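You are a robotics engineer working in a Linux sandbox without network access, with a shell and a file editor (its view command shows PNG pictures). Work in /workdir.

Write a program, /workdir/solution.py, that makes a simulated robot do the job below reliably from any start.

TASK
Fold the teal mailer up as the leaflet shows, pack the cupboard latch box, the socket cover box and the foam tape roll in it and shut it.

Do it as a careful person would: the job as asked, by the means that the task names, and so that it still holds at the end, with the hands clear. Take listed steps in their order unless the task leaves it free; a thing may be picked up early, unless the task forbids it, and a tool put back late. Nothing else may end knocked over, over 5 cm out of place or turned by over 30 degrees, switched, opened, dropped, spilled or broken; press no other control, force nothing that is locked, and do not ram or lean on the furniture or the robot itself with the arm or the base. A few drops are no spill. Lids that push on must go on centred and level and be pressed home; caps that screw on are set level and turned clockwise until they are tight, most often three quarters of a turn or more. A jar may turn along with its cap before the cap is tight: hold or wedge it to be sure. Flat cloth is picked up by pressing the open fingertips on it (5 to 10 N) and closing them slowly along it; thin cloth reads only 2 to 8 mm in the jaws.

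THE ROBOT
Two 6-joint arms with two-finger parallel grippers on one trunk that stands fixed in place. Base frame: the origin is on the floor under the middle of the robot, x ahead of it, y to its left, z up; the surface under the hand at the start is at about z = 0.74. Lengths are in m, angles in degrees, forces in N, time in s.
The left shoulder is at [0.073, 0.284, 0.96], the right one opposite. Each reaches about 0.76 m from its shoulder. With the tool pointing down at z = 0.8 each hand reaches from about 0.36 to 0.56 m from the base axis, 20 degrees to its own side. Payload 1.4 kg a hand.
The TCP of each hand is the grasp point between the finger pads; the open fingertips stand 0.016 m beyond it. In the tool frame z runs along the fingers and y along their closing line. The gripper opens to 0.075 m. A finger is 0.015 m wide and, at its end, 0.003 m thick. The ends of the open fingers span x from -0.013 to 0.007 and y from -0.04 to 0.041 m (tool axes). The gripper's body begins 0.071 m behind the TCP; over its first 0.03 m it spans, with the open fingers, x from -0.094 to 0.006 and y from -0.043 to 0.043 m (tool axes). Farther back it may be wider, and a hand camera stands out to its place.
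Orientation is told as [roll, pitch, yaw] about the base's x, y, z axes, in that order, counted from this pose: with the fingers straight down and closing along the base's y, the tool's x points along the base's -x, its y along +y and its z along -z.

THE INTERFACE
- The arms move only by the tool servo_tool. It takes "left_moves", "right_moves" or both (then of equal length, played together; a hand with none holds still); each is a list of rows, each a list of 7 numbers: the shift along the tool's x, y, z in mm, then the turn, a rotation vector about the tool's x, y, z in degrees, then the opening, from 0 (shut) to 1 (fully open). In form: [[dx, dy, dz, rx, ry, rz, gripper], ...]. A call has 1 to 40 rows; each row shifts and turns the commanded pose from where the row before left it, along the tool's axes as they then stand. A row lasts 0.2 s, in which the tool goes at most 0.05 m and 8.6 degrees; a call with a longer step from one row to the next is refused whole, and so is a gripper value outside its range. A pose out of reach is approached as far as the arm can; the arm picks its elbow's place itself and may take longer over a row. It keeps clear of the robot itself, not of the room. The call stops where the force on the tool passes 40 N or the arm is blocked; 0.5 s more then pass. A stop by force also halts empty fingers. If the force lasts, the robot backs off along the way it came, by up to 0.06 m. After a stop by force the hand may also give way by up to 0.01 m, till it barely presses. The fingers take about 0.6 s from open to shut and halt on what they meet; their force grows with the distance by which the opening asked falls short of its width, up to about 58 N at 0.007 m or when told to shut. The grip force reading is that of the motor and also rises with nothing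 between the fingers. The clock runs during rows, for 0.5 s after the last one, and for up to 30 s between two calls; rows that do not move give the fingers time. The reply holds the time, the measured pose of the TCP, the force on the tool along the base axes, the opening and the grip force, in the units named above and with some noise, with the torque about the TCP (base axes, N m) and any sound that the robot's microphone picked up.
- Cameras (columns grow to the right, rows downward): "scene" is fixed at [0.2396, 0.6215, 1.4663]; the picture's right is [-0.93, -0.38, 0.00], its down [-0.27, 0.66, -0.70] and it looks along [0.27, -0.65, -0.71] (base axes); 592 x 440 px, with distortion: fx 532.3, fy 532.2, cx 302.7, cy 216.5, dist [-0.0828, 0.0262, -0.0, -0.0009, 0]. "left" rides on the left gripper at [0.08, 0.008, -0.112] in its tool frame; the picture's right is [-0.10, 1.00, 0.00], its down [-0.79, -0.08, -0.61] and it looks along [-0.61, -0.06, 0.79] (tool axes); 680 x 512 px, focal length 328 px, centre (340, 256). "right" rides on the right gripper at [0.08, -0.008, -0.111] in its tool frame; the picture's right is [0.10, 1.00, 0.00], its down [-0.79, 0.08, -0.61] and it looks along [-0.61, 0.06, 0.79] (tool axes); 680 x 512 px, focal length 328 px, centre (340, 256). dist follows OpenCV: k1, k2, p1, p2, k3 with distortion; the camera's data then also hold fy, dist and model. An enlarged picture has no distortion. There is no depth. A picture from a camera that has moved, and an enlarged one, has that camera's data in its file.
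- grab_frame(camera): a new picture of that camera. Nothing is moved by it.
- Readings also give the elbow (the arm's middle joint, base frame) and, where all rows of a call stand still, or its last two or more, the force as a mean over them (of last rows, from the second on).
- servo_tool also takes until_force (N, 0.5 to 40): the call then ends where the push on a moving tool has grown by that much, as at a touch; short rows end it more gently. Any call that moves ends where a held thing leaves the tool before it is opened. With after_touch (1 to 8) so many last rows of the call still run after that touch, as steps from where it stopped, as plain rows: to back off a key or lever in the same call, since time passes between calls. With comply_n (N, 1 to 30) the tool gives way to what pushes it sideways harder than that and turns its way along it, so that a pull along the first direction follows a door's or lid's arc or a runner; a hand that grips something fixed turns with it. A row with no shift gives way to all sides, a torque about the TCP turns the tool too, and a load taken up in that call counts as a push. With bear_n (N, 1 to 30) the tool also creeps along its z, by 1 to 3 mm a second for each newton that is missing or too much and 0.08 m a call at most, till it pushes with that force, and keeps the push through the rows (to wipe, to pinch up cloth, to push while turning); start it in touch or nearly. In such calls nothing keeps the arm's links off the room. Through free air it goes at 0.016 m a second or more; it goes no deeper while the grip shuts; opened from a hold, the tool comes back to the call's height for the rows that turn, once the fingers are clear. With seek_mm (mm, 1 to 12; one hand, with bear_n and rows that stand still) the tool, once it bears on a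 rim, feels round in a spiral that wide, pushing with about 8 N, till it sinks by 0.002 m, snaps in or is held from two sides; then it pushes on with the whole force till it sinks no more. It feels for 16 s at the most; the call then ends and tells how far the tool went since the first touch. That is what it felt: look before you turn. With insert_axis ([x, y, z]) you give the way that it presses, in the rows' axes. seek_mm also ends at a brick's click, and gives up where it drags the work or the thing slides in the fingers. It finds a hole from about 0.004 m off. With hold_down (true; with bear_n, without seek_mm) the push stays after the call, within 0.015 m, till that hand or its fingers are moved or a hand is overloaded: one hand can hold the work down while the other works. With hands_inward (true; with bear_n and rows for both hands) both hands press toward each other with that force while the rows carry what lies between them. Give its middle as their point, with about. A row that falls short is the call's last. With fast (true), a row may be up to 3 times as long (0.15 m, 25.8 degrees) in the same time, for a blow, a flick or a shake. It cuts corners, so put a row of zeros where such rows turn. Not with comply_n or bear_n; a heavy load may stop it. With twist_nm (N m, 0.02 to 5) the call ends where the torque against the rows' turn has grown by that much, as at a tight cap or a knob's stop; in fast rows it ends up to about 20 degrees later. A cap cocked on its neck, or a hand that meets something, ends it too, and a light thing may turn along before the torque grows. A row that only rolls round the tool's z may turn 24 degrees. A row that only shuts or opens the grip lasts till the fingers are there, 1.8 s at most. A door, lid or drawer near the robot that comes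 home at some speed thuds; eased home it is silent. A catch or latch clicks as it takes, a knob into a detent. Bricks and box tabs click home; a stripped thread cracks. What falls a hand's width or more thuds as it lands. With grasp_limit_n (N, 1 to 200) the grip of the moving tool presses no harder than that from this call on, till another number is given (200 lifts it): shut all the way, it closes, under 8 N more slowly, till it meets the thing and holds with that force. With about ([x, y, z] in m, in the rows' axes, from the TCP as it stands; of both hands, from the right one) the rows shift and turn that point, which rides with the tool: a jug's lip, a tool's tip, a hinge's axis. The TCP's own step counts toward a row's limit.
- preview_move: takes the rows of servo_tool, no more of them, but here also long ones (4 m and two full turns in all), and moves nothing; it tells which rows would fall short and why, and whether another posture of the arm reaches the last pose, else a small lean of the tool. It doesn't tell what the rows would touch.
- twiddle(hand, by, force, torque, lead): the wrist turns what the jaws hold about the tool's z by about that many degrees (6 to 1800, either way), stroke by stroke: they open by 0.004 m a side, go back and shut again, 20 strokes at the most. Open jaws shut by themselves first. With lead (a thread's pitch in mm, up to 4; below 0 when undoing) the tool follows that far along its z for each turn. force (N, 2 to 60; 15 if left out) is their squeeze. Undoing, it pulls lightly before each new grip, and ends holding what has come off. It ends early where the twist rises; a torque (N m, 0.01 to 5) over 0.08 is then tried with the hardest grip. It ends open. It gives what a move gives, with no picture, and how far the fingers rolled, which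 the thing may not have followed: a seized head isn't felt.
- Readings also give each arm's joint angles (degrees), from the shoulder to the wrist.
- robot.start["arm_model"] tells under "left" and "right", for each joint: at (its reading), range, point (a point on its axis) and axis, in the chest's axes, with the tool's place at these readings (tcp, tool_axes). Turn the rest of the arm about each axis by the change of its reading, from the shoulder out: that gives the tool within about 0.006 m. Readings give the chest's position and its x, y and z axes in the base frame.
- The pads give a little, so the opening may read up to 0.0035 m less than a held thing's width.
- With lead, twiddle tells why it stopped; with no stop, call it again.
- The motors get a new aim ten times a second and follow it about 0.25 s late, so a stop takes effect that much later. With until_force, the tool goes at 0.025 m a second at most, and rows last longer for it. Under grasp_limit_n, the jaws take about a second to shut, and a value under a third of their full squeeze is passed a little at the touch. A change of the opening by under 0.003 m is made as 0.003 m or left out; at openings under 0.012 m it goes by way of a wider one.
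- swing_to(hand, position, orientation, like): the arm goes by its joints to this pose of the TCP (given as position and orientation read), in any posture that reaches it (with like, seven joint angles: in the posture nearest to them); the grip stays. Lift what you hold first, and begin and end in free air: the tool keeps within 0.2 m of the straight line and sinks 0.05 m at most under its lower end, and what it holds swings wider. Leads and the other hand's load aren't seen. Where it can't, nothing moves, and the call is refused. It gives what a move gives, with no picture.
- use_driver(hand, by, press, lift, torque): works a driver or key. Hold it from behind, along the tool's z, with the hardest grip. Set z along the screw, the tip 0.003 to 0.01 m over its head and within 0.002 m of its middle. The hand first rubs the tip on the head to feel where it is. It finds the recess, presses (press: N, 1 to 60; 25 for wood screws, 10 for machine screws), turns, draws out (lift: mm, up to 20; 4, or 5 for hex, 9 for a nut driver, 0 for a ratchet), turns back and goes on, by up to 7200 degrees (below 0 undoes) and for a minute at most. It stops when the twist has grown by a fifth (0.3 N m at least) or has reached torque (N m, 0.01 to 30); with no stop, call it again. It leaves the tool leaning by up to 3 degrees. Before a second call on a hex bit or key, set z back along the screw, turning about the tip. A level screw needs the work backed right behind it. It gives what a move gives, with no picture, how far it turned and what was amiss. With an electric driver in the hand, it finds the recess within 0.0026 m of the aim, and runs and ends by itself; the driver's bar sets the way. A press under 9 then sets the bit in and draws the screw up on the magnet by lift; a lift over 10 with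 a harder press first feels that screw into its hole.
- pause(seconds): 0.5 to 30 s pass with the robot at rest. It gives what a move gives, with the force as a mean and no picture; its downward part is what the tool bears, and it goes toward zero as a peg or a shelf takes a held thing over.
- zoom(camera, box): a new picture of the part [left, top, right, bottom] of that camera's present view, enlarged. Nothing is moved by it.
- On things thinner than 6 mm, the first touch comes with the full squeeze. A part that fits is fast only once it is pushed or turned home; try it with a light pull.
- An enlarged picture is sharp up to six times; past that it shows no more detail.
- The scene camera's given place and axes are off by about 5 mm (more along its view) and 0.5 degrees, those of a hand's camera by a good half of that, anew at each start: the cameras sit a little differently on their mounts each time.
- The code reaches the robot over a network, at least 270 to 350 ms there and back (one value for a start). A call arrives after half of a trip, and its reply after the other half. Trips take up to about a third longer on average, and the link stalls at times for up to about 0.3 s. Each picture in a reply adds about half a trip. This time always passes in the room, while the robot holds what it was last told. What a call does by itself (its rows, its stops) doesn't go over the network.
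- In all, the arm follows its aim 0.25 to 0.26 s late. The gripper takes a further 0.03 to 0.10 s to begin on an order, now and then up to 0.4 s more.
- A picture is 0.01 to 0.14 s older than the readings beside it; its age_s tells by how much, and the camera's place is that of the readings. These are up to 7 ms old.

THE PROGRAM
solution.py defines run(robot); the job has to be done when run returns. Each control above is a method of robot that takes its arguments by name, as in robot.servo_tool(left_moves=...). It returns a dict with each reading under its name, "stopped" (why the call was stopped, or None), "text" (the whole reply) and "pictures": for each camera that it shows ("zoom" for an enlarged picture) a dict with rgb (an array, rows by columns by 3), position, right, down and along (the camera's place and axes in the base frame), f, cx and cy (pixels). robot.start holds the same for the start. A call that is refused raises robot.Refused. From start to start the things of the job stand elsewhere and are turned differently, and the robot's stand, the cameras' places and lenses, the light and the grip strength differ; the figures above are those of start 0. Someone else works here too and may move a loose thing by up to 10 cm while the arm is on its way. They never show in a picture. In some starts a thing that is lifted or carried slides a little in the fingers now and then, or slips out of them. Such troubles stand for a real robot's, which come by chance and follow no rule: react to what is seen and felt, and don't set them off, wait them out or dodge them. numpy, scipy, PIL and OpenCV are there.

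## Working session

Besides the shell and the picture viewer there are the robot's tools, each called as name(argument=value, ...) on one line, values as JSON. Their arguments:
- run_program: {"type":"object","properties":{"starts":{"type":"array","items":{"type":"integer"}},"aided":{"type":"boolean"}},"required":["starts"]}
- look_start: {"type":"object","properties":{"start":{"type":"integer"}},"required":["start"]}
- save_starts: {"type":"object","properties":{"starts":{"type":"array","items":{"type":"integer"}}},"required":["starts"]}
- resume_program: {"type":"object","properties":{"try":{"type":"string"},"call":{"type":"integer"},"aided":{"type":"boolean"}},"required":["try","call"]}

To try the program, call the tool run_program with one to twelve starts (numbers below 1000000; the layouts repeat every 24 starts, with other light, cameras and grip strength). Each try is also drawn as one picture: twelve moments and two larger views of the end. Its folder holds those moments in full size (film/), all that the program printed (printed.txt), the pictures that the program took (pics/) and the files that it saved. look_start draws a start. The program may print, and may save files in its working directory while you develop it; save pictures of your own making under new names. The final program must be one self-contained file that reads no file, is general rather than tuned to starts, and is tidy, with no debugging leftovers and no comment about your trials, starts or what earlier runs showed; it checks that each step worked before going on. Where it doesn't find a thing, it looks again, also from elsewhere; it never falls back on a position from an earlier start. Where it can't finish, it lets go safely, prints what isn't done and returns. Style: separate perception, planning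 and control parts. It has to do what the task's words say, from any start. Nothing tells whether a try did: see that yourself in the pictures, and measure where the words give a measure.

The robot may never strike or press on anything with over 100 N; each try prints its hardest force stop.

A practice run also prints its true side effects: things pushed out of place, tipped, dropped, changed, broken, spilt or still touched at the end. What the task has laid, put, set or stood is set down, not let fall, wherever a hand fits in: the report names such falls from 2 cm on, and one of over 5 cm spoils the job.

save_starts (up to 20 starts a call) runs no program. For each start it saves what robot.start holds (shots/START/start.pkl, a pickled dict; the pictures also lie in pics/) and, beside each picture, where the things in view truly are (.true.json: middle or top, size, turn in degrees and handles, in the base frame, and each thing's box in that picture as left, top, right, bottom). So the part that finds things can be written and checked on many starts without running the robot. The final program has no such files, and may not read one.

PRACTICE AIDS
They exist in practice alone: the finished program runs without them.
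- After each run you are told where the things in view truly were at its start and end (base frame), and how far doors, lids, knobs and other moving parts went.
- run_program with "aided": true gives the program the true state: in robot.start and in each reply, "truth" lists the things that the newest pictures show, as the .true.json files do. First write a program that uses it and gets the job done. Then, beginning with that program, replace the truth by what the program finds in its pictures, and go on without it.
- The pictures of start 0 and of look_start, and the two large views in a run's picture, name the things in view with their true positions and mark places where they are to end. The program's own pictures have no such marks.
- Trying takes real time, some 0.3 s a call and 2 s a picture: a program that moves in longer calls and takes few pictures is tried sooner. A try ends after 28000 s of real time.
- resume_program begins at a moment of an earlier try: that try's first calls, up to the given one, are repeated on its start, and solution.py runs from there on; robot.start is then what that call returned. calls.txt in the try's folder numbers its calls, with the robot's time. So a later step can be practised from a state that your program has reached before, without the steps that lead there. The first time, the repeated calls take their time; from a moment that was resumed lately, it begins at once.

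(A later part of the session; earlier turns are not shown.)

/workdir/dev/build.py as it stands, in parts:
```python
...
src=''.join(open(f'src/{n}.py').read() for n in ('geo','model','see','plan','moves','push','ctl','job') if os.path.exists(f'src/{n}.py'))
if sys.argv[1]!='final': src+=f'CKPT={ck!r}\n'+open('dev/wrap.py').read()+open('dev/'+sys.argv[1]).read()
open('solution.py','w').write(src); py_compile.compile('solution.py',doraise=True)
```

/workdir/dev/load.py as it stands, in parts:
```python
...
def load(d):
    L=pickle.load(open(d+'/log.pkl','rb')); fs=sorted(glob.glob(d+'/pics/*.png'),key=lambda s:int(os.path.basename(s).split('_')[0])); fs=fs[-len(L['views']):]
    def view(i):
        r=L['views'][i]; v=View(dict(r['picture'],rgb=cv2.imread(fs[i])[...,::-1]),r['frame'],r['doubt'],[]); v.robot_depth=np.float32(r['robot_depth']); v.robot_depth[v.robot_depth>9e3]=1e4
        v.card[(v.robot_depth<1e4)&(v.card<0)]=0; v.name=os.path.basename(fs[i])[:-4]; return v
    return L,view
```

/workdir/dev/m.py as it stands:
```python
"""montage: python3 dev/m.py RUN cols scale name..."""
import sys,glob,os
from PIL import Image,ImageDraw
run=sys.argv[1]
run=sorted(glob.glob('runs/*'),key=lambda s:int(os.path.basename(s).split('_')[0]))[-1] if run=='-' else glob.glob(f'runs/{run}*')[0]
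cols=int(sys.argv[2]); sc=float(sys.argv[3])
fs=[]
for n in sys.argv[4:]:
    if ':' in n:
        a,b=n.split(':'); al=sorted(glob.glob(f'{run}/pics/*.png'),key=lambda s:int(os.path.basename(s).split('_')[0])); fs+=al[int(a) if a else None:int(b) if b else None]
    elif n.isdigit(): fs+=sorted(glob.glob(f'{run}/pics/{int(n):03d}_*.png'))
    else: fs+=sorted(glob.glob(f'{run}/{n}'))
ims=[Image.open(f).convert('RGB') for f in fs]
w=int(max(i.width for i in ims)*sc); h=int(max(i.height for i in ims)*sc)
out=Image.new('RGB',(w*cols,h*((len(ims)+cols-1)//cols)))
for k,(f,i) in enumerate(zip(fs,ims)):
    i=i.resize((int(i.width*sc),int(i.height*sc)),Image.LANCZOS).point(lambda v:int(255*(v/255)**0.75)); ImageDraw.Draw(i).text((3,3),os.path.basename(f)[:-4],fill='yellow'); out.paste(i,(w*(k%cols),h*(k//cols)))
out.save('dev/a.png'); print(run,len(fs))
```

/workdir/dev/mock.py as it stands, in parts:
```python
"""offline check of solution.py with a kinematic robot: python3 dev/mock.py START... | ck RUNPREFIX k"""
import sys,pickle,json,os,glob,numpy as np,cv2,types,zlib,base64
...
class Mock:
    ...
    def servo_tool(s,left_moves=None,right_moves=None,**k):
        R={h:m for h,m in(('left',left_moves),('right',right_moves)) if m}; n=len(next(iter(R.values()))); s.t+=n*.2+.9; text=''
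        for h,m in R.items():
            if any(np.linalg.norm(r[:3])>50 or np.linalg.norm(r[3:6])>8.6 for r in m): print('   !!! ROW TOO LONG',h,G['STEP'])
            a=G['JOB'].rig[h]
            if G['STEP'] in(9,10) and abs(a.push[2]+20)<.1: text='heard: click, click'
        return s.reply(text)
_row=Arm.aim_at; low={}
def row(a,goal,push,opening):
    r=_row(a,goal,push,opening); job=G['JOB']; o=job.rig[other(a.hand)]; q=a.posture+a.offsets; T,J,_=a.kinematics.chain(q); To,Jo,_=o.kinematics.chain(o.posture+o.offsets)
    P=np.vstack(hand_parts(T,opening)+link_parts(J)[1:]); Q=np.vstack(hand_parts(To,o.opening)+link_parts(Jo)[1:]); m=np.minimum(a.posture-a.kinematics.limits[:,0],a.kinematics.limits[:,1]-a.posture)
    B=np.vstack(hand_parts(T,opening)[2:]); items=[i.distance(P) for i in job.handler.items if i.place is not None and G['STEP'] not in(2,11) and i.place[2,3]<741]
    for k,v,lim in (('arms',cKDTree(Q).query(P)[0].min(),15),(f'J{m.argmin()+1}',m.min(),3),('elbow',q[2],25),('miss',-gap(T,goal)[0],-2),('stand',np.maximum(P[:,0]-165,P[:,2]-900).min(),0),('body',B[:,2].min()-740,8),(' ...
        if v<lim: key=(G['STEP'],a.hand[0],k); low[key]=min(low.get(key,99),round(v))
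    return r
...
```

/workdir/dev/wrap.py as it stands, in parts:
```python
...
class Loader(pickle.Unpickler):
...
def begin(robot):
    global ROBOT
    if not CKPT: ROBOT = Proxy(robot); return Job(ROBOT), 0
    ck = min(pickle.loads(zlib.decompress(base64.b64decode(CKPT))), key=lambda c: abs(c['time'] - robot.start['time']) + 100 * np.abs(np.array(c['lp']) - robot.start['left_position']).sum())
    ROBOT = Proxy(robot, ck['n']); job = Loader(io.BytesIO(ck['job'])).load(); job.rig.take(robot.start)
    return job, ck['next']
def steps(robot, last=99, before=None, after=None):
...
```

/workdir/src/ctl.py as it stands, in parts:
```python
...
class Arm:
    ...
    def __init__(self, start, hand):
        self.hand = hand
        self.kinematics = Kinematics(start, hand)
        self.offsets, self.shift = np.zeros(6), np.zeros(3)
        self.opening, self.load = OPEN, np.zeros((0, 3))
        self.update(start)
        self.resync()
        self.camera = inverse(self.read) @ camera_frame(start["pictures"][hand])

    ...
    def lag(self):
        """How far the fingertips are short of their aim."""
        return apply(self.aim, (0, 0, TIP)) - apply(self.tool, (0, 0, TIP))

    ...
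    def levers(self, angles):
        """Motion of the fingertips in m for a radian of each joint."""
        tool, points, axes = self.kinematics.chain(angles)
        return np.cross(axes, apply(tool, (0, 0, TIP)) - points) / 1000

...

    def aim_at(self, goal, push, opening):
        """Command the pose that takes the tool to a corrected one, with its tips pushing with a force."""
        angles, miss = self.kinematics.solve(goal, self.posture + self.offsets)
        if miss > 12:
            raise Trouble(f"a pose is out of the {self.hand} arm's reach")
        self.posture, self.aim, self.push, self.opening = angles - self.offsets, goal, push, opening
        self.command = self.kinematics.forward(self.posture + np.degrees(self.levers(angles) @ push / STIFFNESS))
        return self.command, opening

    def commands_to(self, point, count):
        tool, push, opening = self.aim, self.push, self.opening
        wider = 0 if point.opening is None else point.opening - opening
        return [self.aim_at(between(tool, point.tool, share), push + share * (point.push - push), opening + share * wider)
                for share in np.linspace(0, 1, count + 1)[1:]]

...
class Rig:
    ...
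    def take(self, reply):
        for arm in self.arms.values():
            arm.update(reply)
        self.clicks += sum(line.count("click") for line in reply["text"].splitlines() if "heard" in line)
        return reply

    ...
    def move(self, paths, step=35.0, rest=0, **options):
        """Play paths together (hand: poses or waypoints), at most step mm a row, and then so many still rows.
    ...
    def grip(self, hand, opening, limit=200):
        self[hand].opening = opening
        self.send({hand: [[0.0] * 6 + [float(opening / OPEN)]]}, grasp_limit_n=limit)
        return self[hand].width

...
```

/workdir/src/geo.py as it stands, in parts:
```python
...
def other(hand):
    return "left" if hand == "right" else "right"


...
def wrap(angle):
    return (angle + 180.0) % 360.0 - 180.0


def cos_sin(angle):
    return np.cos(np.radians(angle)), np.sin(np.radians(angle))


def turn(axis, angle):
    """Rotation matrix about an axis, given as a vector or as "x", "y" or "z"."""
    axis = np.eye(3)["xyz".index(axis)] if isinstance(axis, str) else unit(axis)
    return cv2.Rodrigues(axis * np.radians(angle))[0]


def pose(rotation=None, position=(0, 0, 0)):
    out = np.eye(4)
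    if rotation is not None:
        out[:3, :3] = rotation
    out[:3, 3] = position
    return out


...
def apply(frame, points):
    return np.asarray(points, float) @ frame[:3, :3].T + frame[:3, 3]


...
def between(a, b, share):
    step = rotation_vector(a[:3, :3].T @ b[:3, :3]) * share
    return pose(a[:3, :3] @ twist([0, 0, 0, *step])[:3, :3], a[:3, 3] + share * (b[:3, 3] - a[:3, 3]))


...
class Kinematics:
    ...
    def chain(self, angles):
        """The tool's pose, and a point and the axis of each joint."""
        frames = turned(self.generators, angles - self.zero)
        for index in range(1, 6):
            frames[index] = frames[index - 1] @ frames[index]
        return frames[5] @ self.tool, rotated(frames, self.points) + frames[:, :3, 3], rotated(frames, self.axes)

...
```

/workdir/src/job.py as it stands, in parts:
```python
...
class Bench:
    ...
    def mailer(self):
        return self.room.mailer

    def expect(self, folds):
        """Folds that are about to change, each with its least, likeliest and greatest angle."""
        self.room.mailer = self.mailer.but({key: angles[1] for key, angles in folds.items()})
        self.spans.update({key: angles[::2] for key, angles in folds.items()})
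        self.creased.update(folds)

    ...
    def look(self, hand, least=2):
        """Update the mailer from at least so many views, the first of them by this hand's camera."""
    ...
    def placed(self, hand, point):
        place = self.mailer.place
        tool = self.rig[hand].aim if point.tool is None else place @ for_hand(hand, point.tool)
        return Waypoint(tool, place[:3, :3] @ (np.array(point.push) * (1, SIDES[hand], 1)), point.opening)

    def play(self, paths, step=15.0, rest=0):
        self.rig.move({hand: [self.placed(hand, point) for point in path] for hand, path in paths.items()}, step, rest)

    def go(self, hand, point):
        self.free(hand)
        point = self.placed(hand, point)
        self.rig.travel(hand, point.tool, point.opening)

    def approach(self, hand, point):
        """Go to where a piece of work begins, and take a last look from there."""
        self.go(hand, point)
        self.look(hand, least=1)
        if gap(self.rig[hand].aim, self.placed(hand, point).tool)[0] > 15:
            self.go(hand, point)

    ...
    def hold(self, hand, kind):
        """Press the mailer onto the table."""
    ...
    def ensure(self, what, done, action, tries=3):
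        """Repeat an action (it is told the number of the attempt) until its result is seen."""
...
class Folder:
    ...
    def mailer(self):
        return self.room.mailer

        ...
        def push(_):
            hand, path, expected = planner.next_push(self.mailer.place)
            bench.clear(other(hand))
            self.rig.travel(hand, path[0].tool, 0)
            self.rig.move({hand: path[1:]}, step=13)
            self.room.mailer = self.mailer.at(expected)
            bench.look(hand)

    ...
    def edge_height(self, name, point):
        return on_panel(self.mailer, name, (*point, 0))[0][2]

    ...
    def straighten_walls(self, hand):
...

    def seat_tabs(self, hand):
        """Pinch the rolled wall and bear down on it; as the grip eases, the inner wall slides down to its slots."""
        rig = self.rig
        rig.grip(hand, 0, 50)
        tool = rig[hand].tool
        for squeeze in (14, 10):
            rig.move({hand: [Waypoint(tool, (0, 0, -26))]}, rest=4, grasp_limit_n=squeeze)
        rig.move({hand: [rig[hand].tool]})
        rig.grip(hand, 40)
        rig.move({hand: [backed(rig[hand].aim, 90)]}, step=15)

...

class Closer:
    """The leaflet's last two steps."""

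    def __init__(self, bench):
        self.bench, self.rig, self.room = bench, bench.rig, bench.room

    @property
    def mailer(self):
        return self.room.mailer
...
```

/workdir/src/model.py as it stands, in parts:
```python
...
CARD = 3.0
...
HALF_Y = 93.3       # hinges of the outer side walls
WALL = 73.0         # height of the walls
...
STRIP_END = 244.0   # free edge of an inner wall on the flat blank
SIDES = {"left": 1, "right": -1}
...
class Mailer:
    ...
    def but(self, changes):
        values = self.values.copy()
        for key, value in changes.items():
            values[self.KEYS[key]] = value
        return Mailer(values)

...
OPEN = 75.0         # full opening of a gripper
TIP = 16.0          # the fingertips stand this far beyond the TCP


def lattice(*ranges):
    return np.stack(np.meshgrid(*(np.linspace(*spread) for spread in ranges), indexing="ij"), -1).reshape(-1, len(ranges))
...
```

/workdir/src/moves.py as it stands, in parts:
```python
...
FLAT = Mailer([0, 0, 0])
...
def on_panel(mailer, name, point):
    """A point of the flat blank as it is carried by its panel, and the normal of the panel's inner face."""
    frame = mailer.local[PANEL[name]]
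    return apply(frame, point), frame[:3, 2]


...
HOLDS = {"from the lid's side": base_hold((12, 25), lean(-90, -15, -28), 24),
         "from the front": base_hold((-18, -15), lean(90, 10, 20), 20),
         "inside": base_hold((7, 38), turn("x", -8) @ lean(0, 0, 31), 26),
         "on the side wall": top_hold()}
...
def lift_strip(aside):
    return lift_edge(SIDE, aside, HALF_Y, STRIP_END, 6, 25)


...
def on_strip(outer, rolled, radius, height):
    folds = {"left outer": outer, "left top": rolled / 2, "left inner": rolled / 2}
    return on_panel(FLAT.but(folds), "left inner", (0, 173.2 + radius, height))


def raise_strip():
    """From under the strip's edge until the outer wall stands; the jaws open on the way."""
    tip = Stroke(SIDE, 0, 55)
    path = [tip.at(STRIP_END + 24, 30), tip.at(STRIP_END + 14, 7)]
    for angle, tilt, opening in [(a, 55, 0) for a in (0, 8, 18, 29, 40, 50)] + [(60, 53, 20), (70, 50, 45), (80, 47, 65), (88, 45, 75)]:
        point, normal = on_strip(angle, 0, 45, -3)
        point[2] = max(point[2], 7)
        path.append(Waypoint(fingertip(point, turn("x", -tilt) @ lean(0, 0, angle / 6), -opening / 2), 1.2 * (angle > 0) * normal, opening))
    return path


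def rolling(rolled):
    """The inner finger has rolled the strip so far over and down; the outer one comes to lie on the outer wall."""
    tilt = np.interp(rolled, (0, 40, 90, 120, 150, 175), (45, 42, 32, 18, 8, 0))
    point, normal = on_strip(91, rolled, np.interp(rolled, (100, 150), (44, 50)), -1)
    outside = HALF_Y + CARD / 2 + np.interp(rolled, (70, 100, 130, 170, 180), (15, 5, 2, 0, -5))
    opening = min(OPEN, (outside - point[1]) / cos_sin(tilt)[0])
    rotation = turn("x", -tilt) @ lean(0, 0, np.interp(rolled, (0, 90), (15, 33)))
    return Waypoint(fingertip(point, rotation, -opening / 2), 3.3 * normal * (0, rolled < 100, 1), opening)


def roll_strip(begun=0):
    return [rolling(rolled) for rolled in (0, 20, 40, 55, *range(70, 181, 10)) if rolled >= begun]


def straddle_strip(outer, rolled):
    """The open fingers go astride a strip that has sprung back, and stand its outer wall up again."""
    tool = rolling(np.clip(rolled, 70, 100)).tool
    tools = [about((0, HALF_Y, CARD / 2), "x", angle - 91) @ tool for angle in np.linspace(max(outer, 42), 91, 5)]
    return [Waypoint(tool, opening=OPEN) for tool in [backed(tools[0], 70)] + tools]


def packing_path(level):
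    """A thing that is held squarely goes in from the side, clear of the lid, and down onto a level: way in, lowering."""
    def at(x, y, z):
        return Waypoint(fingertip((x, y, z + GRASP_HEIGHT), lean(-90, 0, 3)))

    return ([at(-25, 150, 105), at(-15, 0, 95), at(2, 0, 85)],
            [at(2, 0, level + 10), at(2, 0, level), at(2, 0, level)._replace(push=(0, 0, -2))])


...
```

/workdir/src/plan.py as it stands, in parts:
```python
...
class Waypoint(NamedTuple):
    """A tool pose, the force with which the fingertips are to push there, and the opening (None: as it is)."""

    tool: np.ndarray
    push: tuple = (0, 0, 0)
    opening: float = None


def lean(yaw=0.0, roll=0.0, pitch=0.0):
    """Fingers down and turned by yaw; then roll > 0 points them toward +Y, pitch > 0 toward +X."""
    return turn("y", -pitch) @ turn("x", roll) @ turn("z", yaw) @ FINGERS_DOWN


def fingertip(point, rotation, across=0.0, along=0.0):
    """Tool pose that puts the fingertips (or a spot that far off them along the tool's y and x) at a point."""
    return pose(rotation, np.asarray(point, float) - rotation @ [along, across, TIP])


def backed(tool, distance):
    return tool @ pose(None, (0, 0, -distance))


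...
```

```bash
cd /workdir; cat runs/060_start0/log.txt | cut -c1-220; echo ------; cat runs/061_start9/log.txt | cut -c1-220
```

```text
640 == 9 roll the left side wall
663 look#0 n426 l1 0.4s [403.   0.   0.] back=83 front=84 ERR x=-4
676 look#1 n434 l2 1.1s [404.  -0.   1.] LO=-1 LI=14 ERR LI=6 LT=-5
692   grip left 8.2
692   peek v3  LI=121 LO=90 LFE=90 LT=58 LBE=90 RFE=92 RBE=87 back=83 front=84 x=407 y=-3
697   lag 444 l at [-1. 89. 28.] short by [ 8. -6. 13.]
699   lag 446 l at [-1. 89. 28.] short by [ 9. -6. 18.]
703   peek v4  LO=90 LFE=89 LI=111 LBE=89 LT=55 RFE=92 RBE=87 back=83 front=84 x=407 y=-3
706 look#2 n454 l2 0.5s [407.  -2.   0.] LO=51 LT=37 LI=69 ERR LFE=10 LI=-8 LT=7
706   fallback
717   lag 458 l at [-0. 71. 58.] short by [-2. -6.  7.]
720   lag 460 l at [ 0. 87. 24.] short by [ -2.  17. -17.]
721   grip left 66.9
721   peek v7  LI=114 LO=80 LFE=88 LT=-2 LBE=143 RBE=87 RFE=92 back=92 front=84 x=407 y=-3
725   lag 464 l at [ 3. 70. 41.] short by [ 7. -5. 12.]
728   lag 466 l at [ 3. 70. 41.] short by [ 7. -4. 13.]
731   lag 468 l at [-4. 75. 29.] short by [-8.  6. -8.]
732   peek v8  LI=118 LO=81 LFE=88 LT=-5 LBE=137 RBE=87 RFE=92 back=91 front=84 x=407 y=-3
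735   ~ 472 stopped in row 6 (right hand): the arm was blocked; the commanded pose is now the measured one
735 TROUBLE 472 a move was stopped: stopped in row 6 (right hand): the arm was blocked; the commanded pose is now the measured one
736   peek v9  LI=69 LT=9 front=84 back=81 LFE=84 LO=56 LBE=86 RFE=92 RBE=87 lid=3 x=398 y=-20 yaw=12
742   lag 478 l at [-60. 312. 174.] short by [-10.  -0.  -6.]
744   lag 480 r at [-47. -51. 104.] short by [4. 7. 9.]
747   preview 486 left hand would fall short: row 12 (row 12: joint 4 at its end (1 is at the shoulder); short by 0.032 m and 7.0 degrees; another posture of the arm re
747 TROUBLE 486 the left arm would meet the robot or a joint's end
747 look#3 n486 l3 1.9s [407.  -2.   0.] LO=51 LT=9 LI=68 ERR LT=76 LI=27 LO=37 LBE=5 x=9 y=18 yaw=-12
747   fallback
754 look#4 n489 r1 0.1s [400. -21.  12.]  ERR lid=6
761   lag 493 r at [  7. -38.   2.] short by [7. 5. 3.]
761 TROUBLE 493 a pose is out of the left arm's reach
768 look#5 n500 l3 0.1s [398. -21.  12.] 
772 look#6 n503 r1 0.1s [399. -21.  12.] 
779   lag 507 r at [  7. -38.   2.] short by [8. 5. 3.]
779 TROUBLE 507 a pose is out of the left arm's reach
786 look#7 n514 l3 0.2s [397. -21.  12.] 
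791 look#8 n517 r1 0.1s [400. -21.  12.] 
798   lag 521 r at [  7. -38.   2.] short by [7. 6. 2.]
798 TROUBLE 521 a pose is out of the left arm's reach
805 look#9 n528 l3 0.2s [398. -21.  12.] 
810 look#10 n531 r1 0.1s [400. -21.  12.] 
817 TROUBLE 535 a pose is out of the left arm's reach
824 look#11 n542 l3 0.2s [398. -21.  12.] 
824 TROUBLE 542 could not lock the left side wall
824 FAILED in 9 
------
684 == 9 roll the left side wall
708 look#0 n436 l1 0.3s [408.   2.  -0.] back=83 front=84
718   lag 440 l at [  0. 201.  64.] short by [-2. 11. -1.]
722 look#1 n444 l2 0.4s [409.   3.   0.] LO=2 LI=5 ERR LI=12 LT=-13
722   fallback
736   lag 450 l at [ 0. 87. 24.] short by [ -0.  -0. -10.]
738   grip left 8.5
738   peek v3  LI=111 LO=90 LFE=90 LT=69 LBE=90 RFE=97 RBE=88 front=84 back=83 x=411 y=-2
743   ~ 454 heard: click, click
743   lag 454 l at [ 2. 88. 33.] short by [ 8. -5.  8.]
745   lag 456 l at [ 2. 88. 33.] short by [ 9. -4. 13.]
749   peek v4  LI=100 LO=90 LFE=90 LT=80 LBE=90 RFE=97 RBE=88 front=87 back=87 x=411 y=-2
760 TROUBLE 468 the mailer is not to be made out
760 look#2 n468 l4 4.0s [409.   3.   0.] LO=90 LT=80 LI=100 ERR front=-4 LT=6 back=-5 LFE=6 LI=-5 y=5
760   fallback
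762 CK 10 469
762 == 10 roll the right side wall
772 look#3 n476 l1 0.0s [411.   1.  -0.] 
779   lag 480 l at [ 7. 38.  2.] short by [ 7. -9.  4.]
793 look#4 n491 r1 0.1s [410.   1.  -2.] back=88 ERR LI=5 LT=-5
807 look#5 n499 r2 0.5s [410.   0.  -3.] RO=-0 RI=11 ERR LI=5 LT=-5 RI=6 RT=-5
814   lag 503 r at [  -0. -129.  100.] short by [-21.  33.   6.]
821   lag 505 r at [ -0. -87.  24.] short by [-8.  3. -5.]
822   grip right 0.0
822   peek v13  RFE=97 RI=66 LI=96 front=88 LFE=90 LO=90 RT=90 LBE=90 back=88 LT=84 x=429 y=50 yaw=11
826   lag 509 r at [  5. -89.  29.] short by [37. 16. 29.]
829   lag 511 r at [  5. -89.  29.] short by [37. 16. 29.]
835   peek v14  LI=96 front=88 LFE=90 LO=90 LBE=90 back=88 LT=84 RT=73 RI=50 RFE=97 RO=9 x=429 y=50 yaw=11
846 TROUBLE 523 the mailer is not to be made out
846 look#6 n523 r4 4.3s [410.   0.  -3.] RO=88 RT=85 RI=35 ERR LI=4 LT=-4 RBE=4 RI=60 x=-19 y=-49 yaw=-13
846   fallback
853   preview 528 right hand would fall short: row 6, 7, 8, 9 (row 6: the arm would meet the other arm; short by 0.004 m and 3.0 degrees; no clear posture reaches the l
853   preview 529 right hand would fall short: row 5, 6, 8 (row 5: the arm would meet the other arm; short by 0.004 m and 3.0 degrees; no clear posture reaches the last
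853   preview 530 right hand would fall short: row 5, 6, 8 (row 5: the arm would meet the other arm; short by 0.004 m and 3.0 degrees; no clear posture reaches the last
853   preview 531 right hand would fall short: row 4, 5, 6, 8 (row 4: the arm would meet the other arm; short by 0.003 m and 2.0 degrees; no clear posture reaches the l
853   preview 532 right hand would fall short: row 4, 5, 6, 7, 8 (row 4: the arm would meet the other arm; short by 0.004 m and 3.0 degrees; no clear posture reaches th
853   preview 533 right hand would fall short: row 4, 5, 6, 7 (row 4: the arm would meet the other arm; short by 0.005 m and 3.0 degrees; no clear posture reaches the l
853   preview 534 right hand would fall short: row 4, 5, 6, 7, 8 (row 4: the arm would meet the other arm; short by 0.005 m and 3.0 degrees; no clear posture reaches th
853   preview 535 right hand would fall short: row 4, 5, 6, 7, 8 (row 4: the arm would meet the other arm; short by 0.005 m and 3.0 degrees; no clear posture reaches th
853 TROUBLE 535 the right arm would meet the robot or a joint's end
856   peek v19  RFE=97 RBE=83 LI=96 front=88 LFE=90 LO=90 LBE=90 back=88 LT=84 RO=8 x=429 y=49 yaw=11
877 TROUBLE 551 the mailer is not to be made out
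877 look#7 n551 l4 1.8s [429.  49.  11.] RO=88 RT=42 RI=30 ERR RI=65 RT=43 y=8
877   fallback
882 look#8 n554 l1 0.1s [428.  45.  11.] 
889   lag 558 l at [ 7. 38.  2.] short by [ 7. -8.  6.]
902   grip right 2.2
902   peek v25  RFE=91 RBE=92 RO=9 LI=95 LO=90 LFE=90 front=88 LBE=90 back=88 LT=85 RT=42 x=431 y=45 yaw=7
906   lag 568 r at [ -1. -86.  23.] short by [10.  0. 14.]
909   ~ 570 stopped in row 5 (right hand): the arm was blocked; the commanded pose is now the measured one
909 TROUBLE 570 a move was stopped: stopped in row 5 (right hand): the arm was blocked; the commanded pose is now the measured one
910   peek v26  RFE=92 RBE=88 RO=9 LI=95 LO=90 LFE=90 front=91 LBE=90 back=91 LT=84 RT=42 x=434 y=44 yaw=7
912   lag 574 r at [-31. -84.  68.] short by [11.  2.  9.]
915   lag 576 l at [-47.  51. 104.] short by [ 6. -6.  7.]
928 TROUBLE 586 the mailer is not to be made out
928 look#9 n586 l4 1.8s [428.  45.  11.] RO=9 RT=42 RI=30 ERR RI=65 RT=43 RFE=12 RO=79 RBE=-4 x=12 y=65 yaw=-8
928   fallback
934 look#10 n589 l1 0.1s [415. -18.  19.] 
941   lag 593 l at [ 7. 38.  2.] short by [ 7. -7.  6.]
950   lag 597 r at [ -0. -77.  74.] short by [-8.  5. -4.]
954   grip right 2.2
954   peek v32  RFE=91 RBE=92 LI=94 RO=9 LFE=90 LO=90 front=90 LBE=90 RI=34 back=90 LT=86 x=420 y=-15 yaw=17
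959   ~ 603 stopped in row 13 (right hand): the arm was blocked; the commanded pose is now the measured one
959 TROUBLE 603 a move was stopped: stopped in row 13 (right hand): the arm was blocked; the commanded pose is now the measured one
960   peek v33  RFE=91 RBE=88 LI=93 RO=9 LO=90 LFE=90 front=90 LBE=90 back=90 RI=34 LT=86 x=422 y=-16 yaw=17
963   lag 607 r at [-27. -85.  86.] short by [8. 2. 9.]
966   lag 609 l at [-47.  51. 104.] short by [ 5. -6.  8.]
974 look#11 n616 l3 1.9s [415. -16.  18.] RO=9 RT=56 RI=34 ERR RI=13 RT=-15 LBE=-6 LFE=-5
974   fallback
982 look#12 n621 l1 0.0s [418. -14.  18.] 
989   lag 625 l at [ 7. 38.  2.] short by [ 8. -8.  3.]
998   lag 629 r at [  0. -73.  62.] short by [-7.  4. -5.]
1003   grip right 2.3
1003   peek v38  RFE=89 RBE=90 LI=93 RO=9 LFE=90 LO=90 front=90 LBE=90 RI=35 LT=86 back=90 x=420 y=-12 yaw=15
1007   ~ 635 stopped in row 13 (right hand): the arm was blocked; the commanded pose is now the measured one
1007 TROUBLE 635 a move was stopped: stopped in row 13 (right hand): the arm was blocked; the commanded pose is now the measured one
1008   peek v39  RFE=89 RBE=88 RO=9 LI=93 LO=90 LFE=90 front=90 LBE=90 RI=35 back=90 LT=86 x=421 y=-13 yaw=16
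1011   lag 639 r at [-26. -87.  87.] short by [9. 2. 9.]
1013   lag 641 l at [-47.  51. 104.] short by [ 6. -8.  9.]
1021 look#13 n648 l3 0.8s [416.  -8.  15.] RO=9 RT=54 RI=32 ERR RI=7 RT=-8 LBE=-7
1021   fallback
1028   lag 652 l at [-47.  51. 104.] short by [ 6. -7.  2.]
1028 look#14 n653 l1 0.0s [419.  -6.  15.] 
1031   lag 655 l at [ 7. 38. 15.] short by [ 10. -12.   7.]
1036   lag 657 l at [ 7. 38.  2.] short by [ 16. -20.   8.]
1044   lag 661 r at [ -0. -74.  65.] short by [-6.  5. -5.]
1049   grip right 2.2
1049   peek v44  RFE=92 RBE=92 LI=93 LFE=90 LO=90 RO=9 LBE=90 LT=86 front=90 RI=35 RT=59 x=419 y=-10 yaw=15
1054   ~ 667 stopped in row 13 (right hand): the arm was blocked; the commanded pose is now the measured one
1054 TROUBLE 667 a move was stopped: stopped in row 13 (right hand): the arm was blocked; the commanded pose is now the measured one
1055   peek v45  RFE=90 LI=93 RBE=88 LFE=90 LO=90 RO=9 LBE=90 LT=86 front=91 RI=35 RT=59 x=423 y=-10 yaw=15
1058   lag 671 r at [-27. -90.  84.] short by [10.  0.  9.]
1060   lag 673 l at [-47.  51. 104.] short by [ 8. -8. 12.]
1067   preview 681 left hand would fall short: row 11 (row 11: joint 4 at its end (1 is at the shoulder); short by 0.012 m and 2.0 degrees; another posture of the arm re
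1067 TROUBLE 681 the left arm would meet the robot or a joint's end
1067 look#15 n681 l3 2.0s [419.  -6.  15.] RO=9 RT=59 RI=34 ERR RI=60 RT=26 RO=79 y=11 yaw=-3
1067   fallback
1067 TROUBLE 681 could not lock the right side wall
1067 FAILED in 10 
```

```bash
cd /workdir; grep -n "^def " dev/common.py; sed -n '/^def lift_strip/,/^def /p' dev/common.py | head -80; ls runs | awk -F_ '{print $1}' | uniq | tr '\n' ' '
```

```text
1:def arc(r, a0, a1, n=None):
6:def trav(d,**P): return d.rig.travel({h:d.M@p for h,p in P.items()})
7:def where(d,h,y=0): return apply(inverse(d.M)@d.rig[h].tool,[0,y,TIP])
8:def hold(d,h,p,R,N=16,say=False):
12:def unhold(d,h,up=110):
14:def polar(h,sg,r,a,Fr=0,Ft=0):
18:def force(d,h): return inverse(d.M)[:3,:3]@d.rig[h].force
19:def wait(d,s): d.rig.take(d.robot.pause(seconds=s))
20:def front_wall(d):
37:def back_wall(d):
51:def squeeze(d):
59:def panel_point(folds,name,x,y,z=0):
61:def carry(d,goal,hands=HANDS):
76:def ear(d,side,which,top=147,r=41):
86:def strip_lift(d,side):
94:def strip_point(side,a,b,r=50,z=-3):
96:def strip_over(d,side):
101:def strip_tuck(d,side):
114:def strip_leave(d,side):
117:def straighten(d,side):
123:def hold_in(d,h,N=26):
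125:def overfold(d,which,top=152):
135:def lidframe(d,lid=None):
139:def hold_top(d,h,N=20,X=-15,T=55):
143:def unhold_top(d,h):
145:def pinch_lid(d,h,T=52):
148:def unpinch(d,h):
150:def flap(d,h,top=105):
158:def wing(d,h,top=168,r=46,T=52):
169:def wedge(d,h,a,f=111,r=48,F=0,lift=0,extra=0):
174:def close(d,h):
179:def press_lid(d,h):
186:def tip_compliance(arm):
189:def sweep(d,h,P,angles,F,Fmax=8,gain=.7,say=True,**k):
198:def hold_top(d,h,N=20,X=-15,T=55,Y=87.5):
202:def flap(d,h,top=108):
210:def wedge(d,h,a,f,g=None,r=46,lift=0):
215:def close(d,h):
222:def press_lid(d,h):
229:def sweep(d,h,P,angles,F,Fmax=8,gain=.8,slack=5,say=True,**k):
241:def pinch_flap(d,h,T=55):
244:def unpinch(d,h,g=60,back=95):
246:def wedge(d,h,a,f,g=None,r=47,lift=0,more=0):
251:def close(d,h,FA=5.5):
256:def press_lid(d,h):
002 004 005 006 007 008 009 010 011 012 013 014 015 016 017 018 019 020 021 022 023 024 025 026 027 028 029 030 031 032 033 034 035 036 037 038 039 040 041 042 043 044 045 046 047 048 049 050 051 052 053 054 055 056 057 058 059 060 061 
```

```bash
cd /workdir; sed -n 84,124p dev/common.py; ls start0/pics; ls runs/061_start9; ls runs/061_start9/pics | tr '\n' ' '
```

```text
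    d.move(**{h:[P(a,min(2.7,a*.15)) for a in np.linspace(0,top,11)]},step=10,say=True); wait(d,7); d.truth('held',cam=h,**{name:top})
    d.move(**{h:[P(a) for a in (top-20,top-40,85)]+[shifted(P(70)[0],[0,s*30,5]),shifted(P(70)[0],[0,s*70,25])]},step=15); d.truth(name,cam=h,**{name:85})
def strip_lift(d,side):
    h=side; s=SIDES[side]; rig=d.rig; g=40; N=6; D=5; rig[h].opening=g
    R=ori(0,-s*12); F=lambda y,z: tip([0,s*y,z],R,y=s*g/2); sw=lambda f:[0,s*f[0],f[2]]
    trav(d,**{h:F(256,60)}); d.move(**{h:[F(256,10)]},g=g)
    d.move(**{h:[(F(255,0),[0,0,-D])]},step=6)
    d.move(**{h:[(F(244,0),[0,0,-D]),(F(243,0),[0,-s*(N+2),-D]),(F(243,0),[0,-s*N,0])]+[(F(*p),sw(f)) for a in (5,10,15,20,25) for p,f in [polar(93.3,1,149-a*.3,a,N,1.5)]]},step=9,rest=10); print(where(d,h,s*g/2)); d.truth('lifted',cam=h)
    R2=ori(0,-s*55); F2=lambda y,z: tip([0,s*y,z],R2)
    d.move(**{h:[F(245,50),F(270,50)]},step=20); d.move(**{h:[F2(270,30),F2(258,7)]},g=0,step=15); d.truth('released',cam=h)
def strip_point(side,a,b,r=50,z=-3):
    return panel_point({f'{side} outer':a,f'{side} top':b/2,f'{side} inner':b/2},f'{side} inner',0,SIDES[side]*(173.2+r),z)
def strip_over(d,side):
    h=side; s=SIDES[side]
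    def P(a,tilt,F,g=0):
        p,n=strip_point(side,a,0,r=45); return tip(p+[0,0,max(0,7-p[2])],turn('x',-s*tilt)@ori(0,0,-a/6),y=-s*g/2),n*F,g
    d.move(**{h:[P(0,55,0)]+[P(a,55,1.2) for a in np.linspace(8,50,5)]+[P(60,53,1.2,20),P(70,50,1.2,45),P(80,47,1.2,65),P(88,45,1.2,75)]},step=18,say=True); d.truth('up',cam=h,**{f'{side} outer':90})
def strip_tuck(d,side):
    h=side; s=SIDES[side]; M=d.M
    def P(b,F=3.3):
        roll=np.interp(b,(0,40,90,120,150,175),(45,42,32,18,8,0)); R=turn('x',-s*roll)@ori(0,0,-np.interp(b,(0,90),(15,33)))
        p,n=strip_point(side,91,b,r=np.interp(b,(0,100,150),(44,44,50)),z=-1)
        g=min(75,(94.8+np.interp(b,(70,100,130,170,180),(15,5,2,0,-5))-s*p[1])/np.cos(np.radians(roll)))
        return tip(p,R,y=-s*g/2),n*F*[0,b<100,1],g
    d.move(**{h:[P(b) for b in (0,20,40,55,70,80,90,100,110,120,130,140,150,160,170,180)]},step=7,say=True,rest=1); d.truth(f'tuck',cam=h,**{f'{side} top':90,f'{side} inner':90}); need(gap(M,d.M)[0]<10 and gap(d.rig[h].aim,d.rig[h].tool)[0]<25,'slid'); d.M=M
    rig=d.rig; rig.grip(h,0,grasp_limit_n=50); d.say(h)
    A=inverse(d.M)@rig[h].tool
    for lim,N in ((14,26),(10,26)):
        d.move(**{h:[(A,[0,0,-N])]},grasp_limit_n=lim,rest=4,say=True); d.truth(f'{lim} {N}',cam=h)
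    d.move(**{h:[inverse(d.M)@rig[h].tool]},grasp_limit_n=200)
def strip_leave(d,side):
    h=side; d.rig.grip(h,40); d.truth('open',cam=h)
    A=inverse(d.M)@d.rig[h].aim; d.move(**{h:[A@pose(None,[0,0,-90])]},step=15); d.truth('out',cam=h)
def straighten(d,side):
    h=side; s=SIDES[side]
    F=lambda x,y,z,f=0:(tip([x,s*y,z],turn('z',s*15)@ori(0,-s*62)),[f,0,0])
    d.move(**{h:[F(60,175,110),F(122,175,130),F(122,125,130)]},step=25); d.move(**{h:[F(52,125,132,-.5)]},step=10,say=True,rest=2); d.truth('straight',cam=h,back=92)
    d.move(**{h:[F(80,125,130),F(80,175,130),F(-90,135,50),F(-90,84,42)]},step=18); d.move(**{h:[F(-65,84,42,1.5)]},step=7,say=True,rest=2); d.truth('straight',cam=h,front=92,back=85)
    d.move(**{h:[F(-85,84,42),F(-85,135,50)]},step=12); d.truth('straightened',cam=h,front=85)
def hold_in(d,h,N=26):
    s=SIDES[h]; hold(d,h,(7,s*38),turn('x',-8*s)@ori(0,0,-31),N)
000_left.json
000_left.png
000_right.json
000_right.png
000_scene.json
000_scene.png
calls.txt
ck_10.pkl
film
film.png
log.pkl
log.txt
pics
printed.txt
solution.py
484_left.json 484_left.png 491_left.json 491_left.png 492_zoom.json 492_zoom.png 501_left.json 501_left.png 509_left.json 509_left.png 512_left.json 512_left.png 513_zoom.json 513_zoom.png 514_right.json 514_right.png 517_left.json 517_left.png 525_left.json 525_left.png 541_right.json 541_right.png 548_right.json 548_right.png 549_zoom.json 549_zoom.png 558_right.json 558_right.png 566_right.json 566_right.png 569_right.json 569_right.png 570_zoom.json 570_zoom.png 571_left.json 571_left.png 574_right.json 574_right.png 588_right.json 588_right.png 598_left.json 598_left.png 599_zoom.json 599_zoom.png 600_right.json 600_right.png 603_left.json 603_left.png 606_left.json 606_left.png 618_right.json 618_right.png 624_right.json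 624_right.png 634_left.json 634_left.png 635_zoom.json 635_zoom.png 636_right.json 636_right.png 639_left.json 639_left.png 642_left.json 642_left.png 654_right.json 654_right.png 658_right.json 658_right.png 668_left.json 668_left.png 669_zoom.json 669_zoom.png 670_right.json 670_right.png 675_left.json 675_left.png 687_right.json 687_right.png 691_right.json 691_right.png 701_left.json 701_left.png 702_zoom.json 702_zoom.png 703_right.json 703_right.png 708_left.json 708_left.png 720_right.json 720_right.png 724_right.json 724_right.png 734_left.json 734_left.png 735_zoom.json 735_zoom.png 736_right.json 736_right.png 
```

```bash
cd /workdir; python3 dev/m.py 061_start9 3 0.7 436 444 453 461 491 499 507 515 516
```

```text
runs/061_start9 1
```

```bash
cd /workdir; python3 dev/m.py 061_start9 3 0.75 484 491 492 501 509 513 548 549 558
```

```text
runs/061_start9 9
```

View /workdir/dev/a.png

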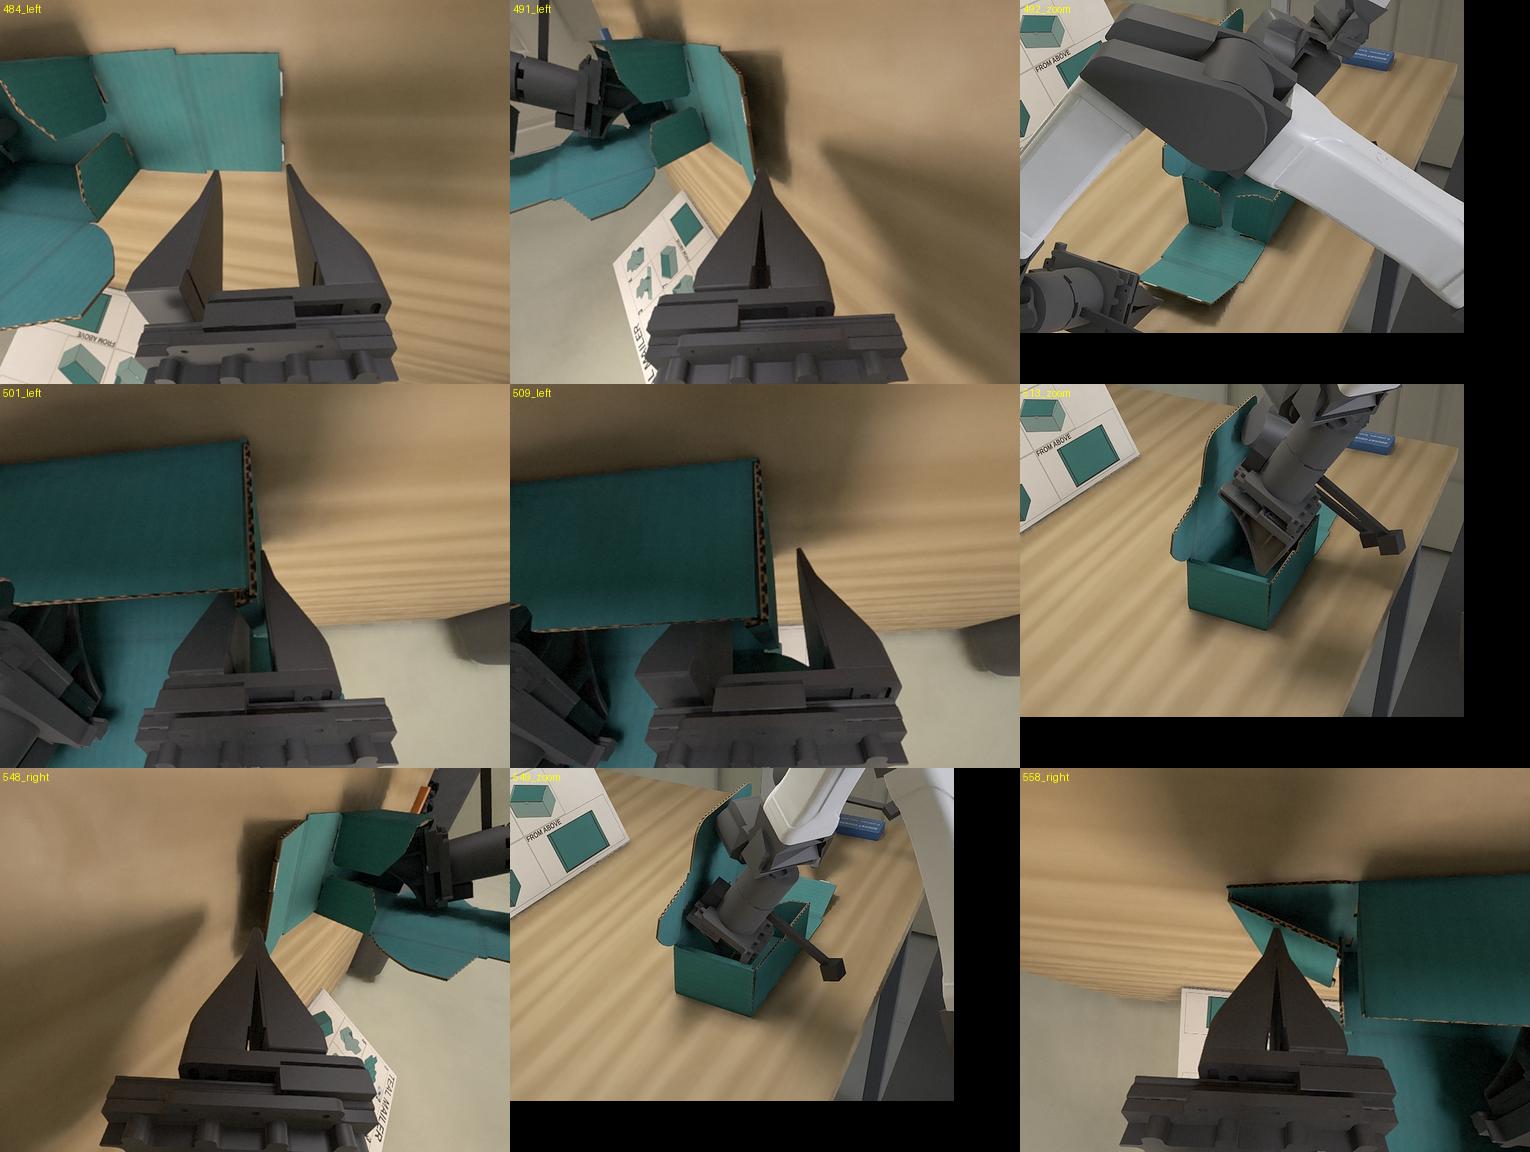

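```bash
cd /workdir; cp -r src /tmp/src_c9; python3 - <<'E'
import re
def sub(f,a,b,n=1):
    s=open(f).read(); assert s.count(a)>=1,(f,a); open(f,'w').write(s.replace(a,b))
sub('src/plan.py','''    """A tool pose, the force with which the fingertips are to push there, and the opening (None: as it is)."""

    tool: np.ndarray
    push: tuple = (0, 0, 0)
    opening: float = None
''','''    """A tool pose, the force with which a point of the hand is to push there, and the opening (None: as it is)."""

    tool: np.ndarray
    push: tuple = (0, 0, 0)
    opening: float = None
    contact: tuple = FINGERTIPS
''')
sub('src/model.py','''TIP = 16.0          # the fingertips stand this far beyond the TCP
''','''TIP = 16.0          # the fingertips stand this far beyond the TCP
FINGERTIPS = (0.0, 0.0, TIP)
PALM_EDGE = (6.0, 0.0, -71.0)
''')
sub('src/ctl.py','''        self.opening, self.load = OPEN, np.zeros((0, 3))
''','''        self.opening, self.contact, self.load = OPEN, np.array(FINGERTIPS), np.zeros((0, 3))
''')
sub('src/ctl.py','''        return apply(self.aim, (0, 0, TIP)) - apply(self.tool, (0, 0, TIP))''','''        return apply(self.aim, FINGERTIPS) - apply(self.tool, FINGERTIPS)''')
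sub('src/ctl.py','''        """Motion of the fingertips in m for a radian of each joint."""
        tool, points, axes = self.kinematics.chain(angles)
        return np.cross(axes, apply(tool, (0, 0, TIP)) - points) / 1000''','''        """Motion of the point that pushes, in m for a radian of each joint."""
        tool, points, axes = self.kinematics.chain(angles)
        return np.cross(axes, apply(tool, self.contact) - points) / 1000''')
sub('src/ctl.py','''    def aim_at(self, goal, push, opening):
        """Command the pose that takes the tool to a corrected one, with its tips pushing with a force."""''','''    def aim_at(self, goal, push, opening, contact):
        """Command the pose that takes the tool to a corrected one, with a point of it pushing with a force."""''')
sub('src/ctl.py','''self.push, self.opening = angles - self.offsets, goal, push, opening
''','''self.push, self.opening, self.contact = angles - self.offsets, goal, push, opening, contact
''')
sub('src/ctl.py','''        tool, push, opening = self.aim, self.push, self.opening
        wider = 0 if point.opening is None else point.opening - opening
        return [self.aim_at(between(tool, point.tool, share), push + share * (point.push - push), opening + share * wider)
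                for share in np.linspace(0, 1, count + 1)[1:]]''','''        tool, now = self.aim, (self.push, self.opening, self.contact)
        then = (point.push, self.opening if point.opening is None else point.opening, point.contact)
        return [self.aim_at(between(tool, point.tool, share), *(a + share * (b - a) for a, b in zip(now, then)))
                for share in np.linspace(0, 1, count + 1)[1:]]''')
sub('src/job.py','''        return Waypoint(tool, place[:3, :3] @ (np.array(point.push) * (1, SIDES[hand], 1)), point.opening)''','''        return point._replace(tool=tool, push=place[:3, :3] @ (np.array(point.push) * (1, SIDES[hand], 1)))''')
s=open('src/moves.py').read()
a=s.index('def raise_strip():'); b=s.index('def rolling(')
s=s[:a]+'''def swing_strip():
    """The jaws take the lifted edge and swing the whole strip up, taut: way in, swing, way out."""
    def at(angle, opening, radius=134, pull=0.0, tilt=None):
        cos, sin = cos_sin(angle)
        rotation = turn("x", -(90 - angle if tilt is None else tilt)) @ lean(0, 0, 18)
        tool = fingertip((-12, HALF_Y + radius * cos, radius * sin), rotation, opening / 2)
        return Waypoint(tool, (0, pull * cos, pull * sin), opening)

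    return ([at(10, 45, 180, tilt=62), at(2.5, 45, 165, tilt=62)] + [at(angle, 45, tilt=62) for angle in (3, 14)] + [at(26, 12, tilt=62)],
            [at(angle, 0, pull=np.interp(angle, (40, 80), (5, 1.5))) for angle in np.linspace(28, 84, 8)],
            [at(angle, 0) for angle in (70, 55)] + [at(50, 30), at(48, 30, 185)])


def raise_strip(outer):
    """From under the slanting strip until the outer wall stands; the jaws open on the way."""
    def at(angle, radius=45, force=1.2):
        tilt, opening = (np.interp(angle, (50, 60, 70, 80, 88), values) for values in ((55, 53, 50, 47, 45), (0, 20, 45, 65, 75)))
        point, normal = on_strip(angle, 0, radius, -3)
        return Waypoint(fingertip(point, turn("x", -tilt) @ lean(0, 0, angle / 6), -opening / 2), force * normal, opening)

    first = min(outer - 14, 40)
    return [at(first, 110, 0), at(first, force=0)] + [at(angle) for angle in (30, 40, 50, 60, 70, 80, 88) if angle > first]


'''+s[b:]
a=s.index('def straddle_strip('); b=s.index('def packing_path(')
s=s[:a]+'''def straddle_strip(outer):
    """The open fingers go astride a strip that has sprung back, and the outer one stands its wall up again."""
    def at(angle, force):
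        point, normal = on_panel(FLAT.but({"left outer": angle}), "left outer", (0, HALF_Y + 48, 0))
        rotation = turn("x", -np.interp(angle, (40, 91), (60, 40))) @ lean(0, 0, 30)
        return Waypoint(fingertip(point, rotation, OPEN / 2), force * normal, OPEN)

    first = at(outer - 10, 0)
    return [first._replace(tool=backed(first.tool, 70)), first] + [at(angle, 2) for angle in np.linspace(outer, 91, 5)]


def press_strip(opening, force=0.0, above=0.0):
    """The jaws guide the rolled wall while the edge of the palm bears on its top."""
    rotation = lean(0, 0, 42)
    tool = pose(rotation, (-36, HALF_Y + CARD / 2 - opening / 2, WALL + CARD + above) - rotation @ PALM_EDGE)
    return Waypoint(tool, (0, 0, -force), opening, PALM_EDGE)


'''+s[b:]
open('src/moves.py','w').write(s)
s=open('src/job.py').read()
a=s.index('    def seat_tabs('); b=s.index('class Closer:')
s=s[:a]+'''    def seat_tabs(self, hand, locked):
        """Bear on the rolled wall, and vary the jaws' opening until both tabs have clicked."""
        rig = self.rig
        self.bench.play({hand: [press_strip(9.5, above=10), press_strip(9.5)]}, step=5)
        for opening, force in ((9.5, 18), (6, 26), (11, 26)):
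            if not locked():
                self.bench.play({hand: [press_strip(opening, force)]}, rest=4)
        self.bench.play({hand: [press_strip(rig[hand].opening)]})
        rig.grip(hand, 40)
        rig.move({hand: [backed(rig[hand].aim, 110)]}, step=15)

    def roll_side(self, hand):
        """One side wall goes up, and its top and inner wall are rolled in until the tabs click into their slots."""
        bench, (outer, top, inner) = self.bench, (f"{hand} {part}" for part in ("outer", "top", "inner"))
        clicks = self.rig.clicks

        def locked():
            return self.rig.clicks >= clicks + 2

        def advance(attempt):
            rolled = self.mailer[top] + self.mailer[inner]
            if rolled > 160 and self.mailer[outer] > 80:
                path = HOLDS["on the side wall"]
                bench.approach(hand, path[0])
                bench.play({hand: path[:-2]}, step=20)
                bench.play({hand: path[-2:]}, step=5, rest=3)
                bench.play({hand: path[-2::-1]}, step=20)
                bench.expect({outer: (30, 88, 100), top: (10, 85, 110), inner: (45, 95, 110)})
            elif self.edge_height(inner, (0, SIDES[hand] * STRIP_END)) < 10:
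                bench.hold(other(hand), "inside")
                way_in, lift, way_out = lift_strip((0, 12, -12)[attempt % 3])
                bench.approach(hand, way_in[0])
                bench.play({hand: way_in}, step=20)
                bench.expect({outer: (0, 8, 30), inner: (0, 10, 30)})
                bench.play({hand: lift}, step=8, rest=10)
                bench.play({hand: way_out}, step=18)
            elif self.mailer[outer] < 25:
                bench.hold(other(hand), "inside")
                way_in, swing, way_out = swing_strip()
                bench.go(hand, way_in[0])
                bench.expect({outer: (0, 45, 75), inner: (0, 10, 45)})
                bench.play({hand: way_in}, step=10)
                self.rig.grip(hand, 0, 25)
                bench.play({hand: swing}, step=12, rest=10)
                bench.play({hand: way_out}, step=15)
            else:
                bench.hold(other(hand), "inside")
                self.straighten_walls(hand)
                way_in = raise_strip(self.mailer[outer]) if rolled < 60 else straddle_strip(self.mailer[outer])
                bench.go(hand, way_in[0])
                bench.expect({outer: (30, 88, 100), top: (10, 85, 110), inner: (45, 95, 110)})
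                bench.play({hand: way_in}, step=14)
                bench.play({hand: roll_strip(0 if rolled < 60 else min(rolled - 10, 100))}, step=7, rest=1)
                self.seat_tabs(hand, locked)
            bench.look(hand)

        bench.ensure(f"lock the {hand} side wall", lambda: locked() and self.mailer[outer] > 80, advance, tries=8)


'''+s[b:]
open('src/job.py','w').write(s)
sub('dev/mock.py','def row(a,goal,push,opening):\n    r=_row(a,goal,push,opening)','def row(a,goal,push,opening,c):\n    r=_row(a,goal,push,opening,c)')
sub('dev/mock.py',"abs(a.push[2]+20)<.1","abs(a.push[2]+18)<.1")
sub('dev/wrap.py',"job = Loader(io.BytesIO(ck['job'])).load(); job.rig.take(robot.start)","job = Loader(io.BytesIO(ck['job'])).load(); job.rig.take(robot.start)\n    for a in job.rig.arms.values(): vars(a).setdefault('contact', np.array(FINGERTIPS))")
E
grep -n "def rolling" -A16 src/moves.py
```

```text
178:def rolling(rolled):
179-    """The inner finger has rolled the strip so far over and down; the outer one comes to lie on the outer wall."""
180-    tilt = np.interp(rolled, (0, 40, 90, 120, 150, 175), (45, 42, 32, 18, 8, 0))
181-    point, normal = on_strip(91, rolled, np.interp(rolled, (100, 150), (44, 50)), -1)
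182-    outside = HALF_Y + CARD / 2 + np.interp(rolled, (70, 100, 130, 170, 180), (15, 5, 2, 0, -5))
183-    opening = min(OPEN, (outside - point[1]) / cos_sin(tilt)[0])
184-    rotation = turn("x", -tilt) @ lean(0, 0, np.interp(rolled, (0, 90), (15, 33)))
185-    return Waypoint(fingertip(point, rotation, -opening / 2), 3.3 * normal * (0, rolled < 100, 1), opening)
186-
187-
188-def roll_strip(begun=0):
189-    return [rolling(rolled) for rolled in (0, 20, 40, 55, *range(70, 181, 10)) if rolled >= begun]
190-
191-
192-def straddle_strip(outer):
193-    """The open fingers go astride a strip that has sprung back, and the outer one stands its wall up again."""
194-    def at(angle, force):
```

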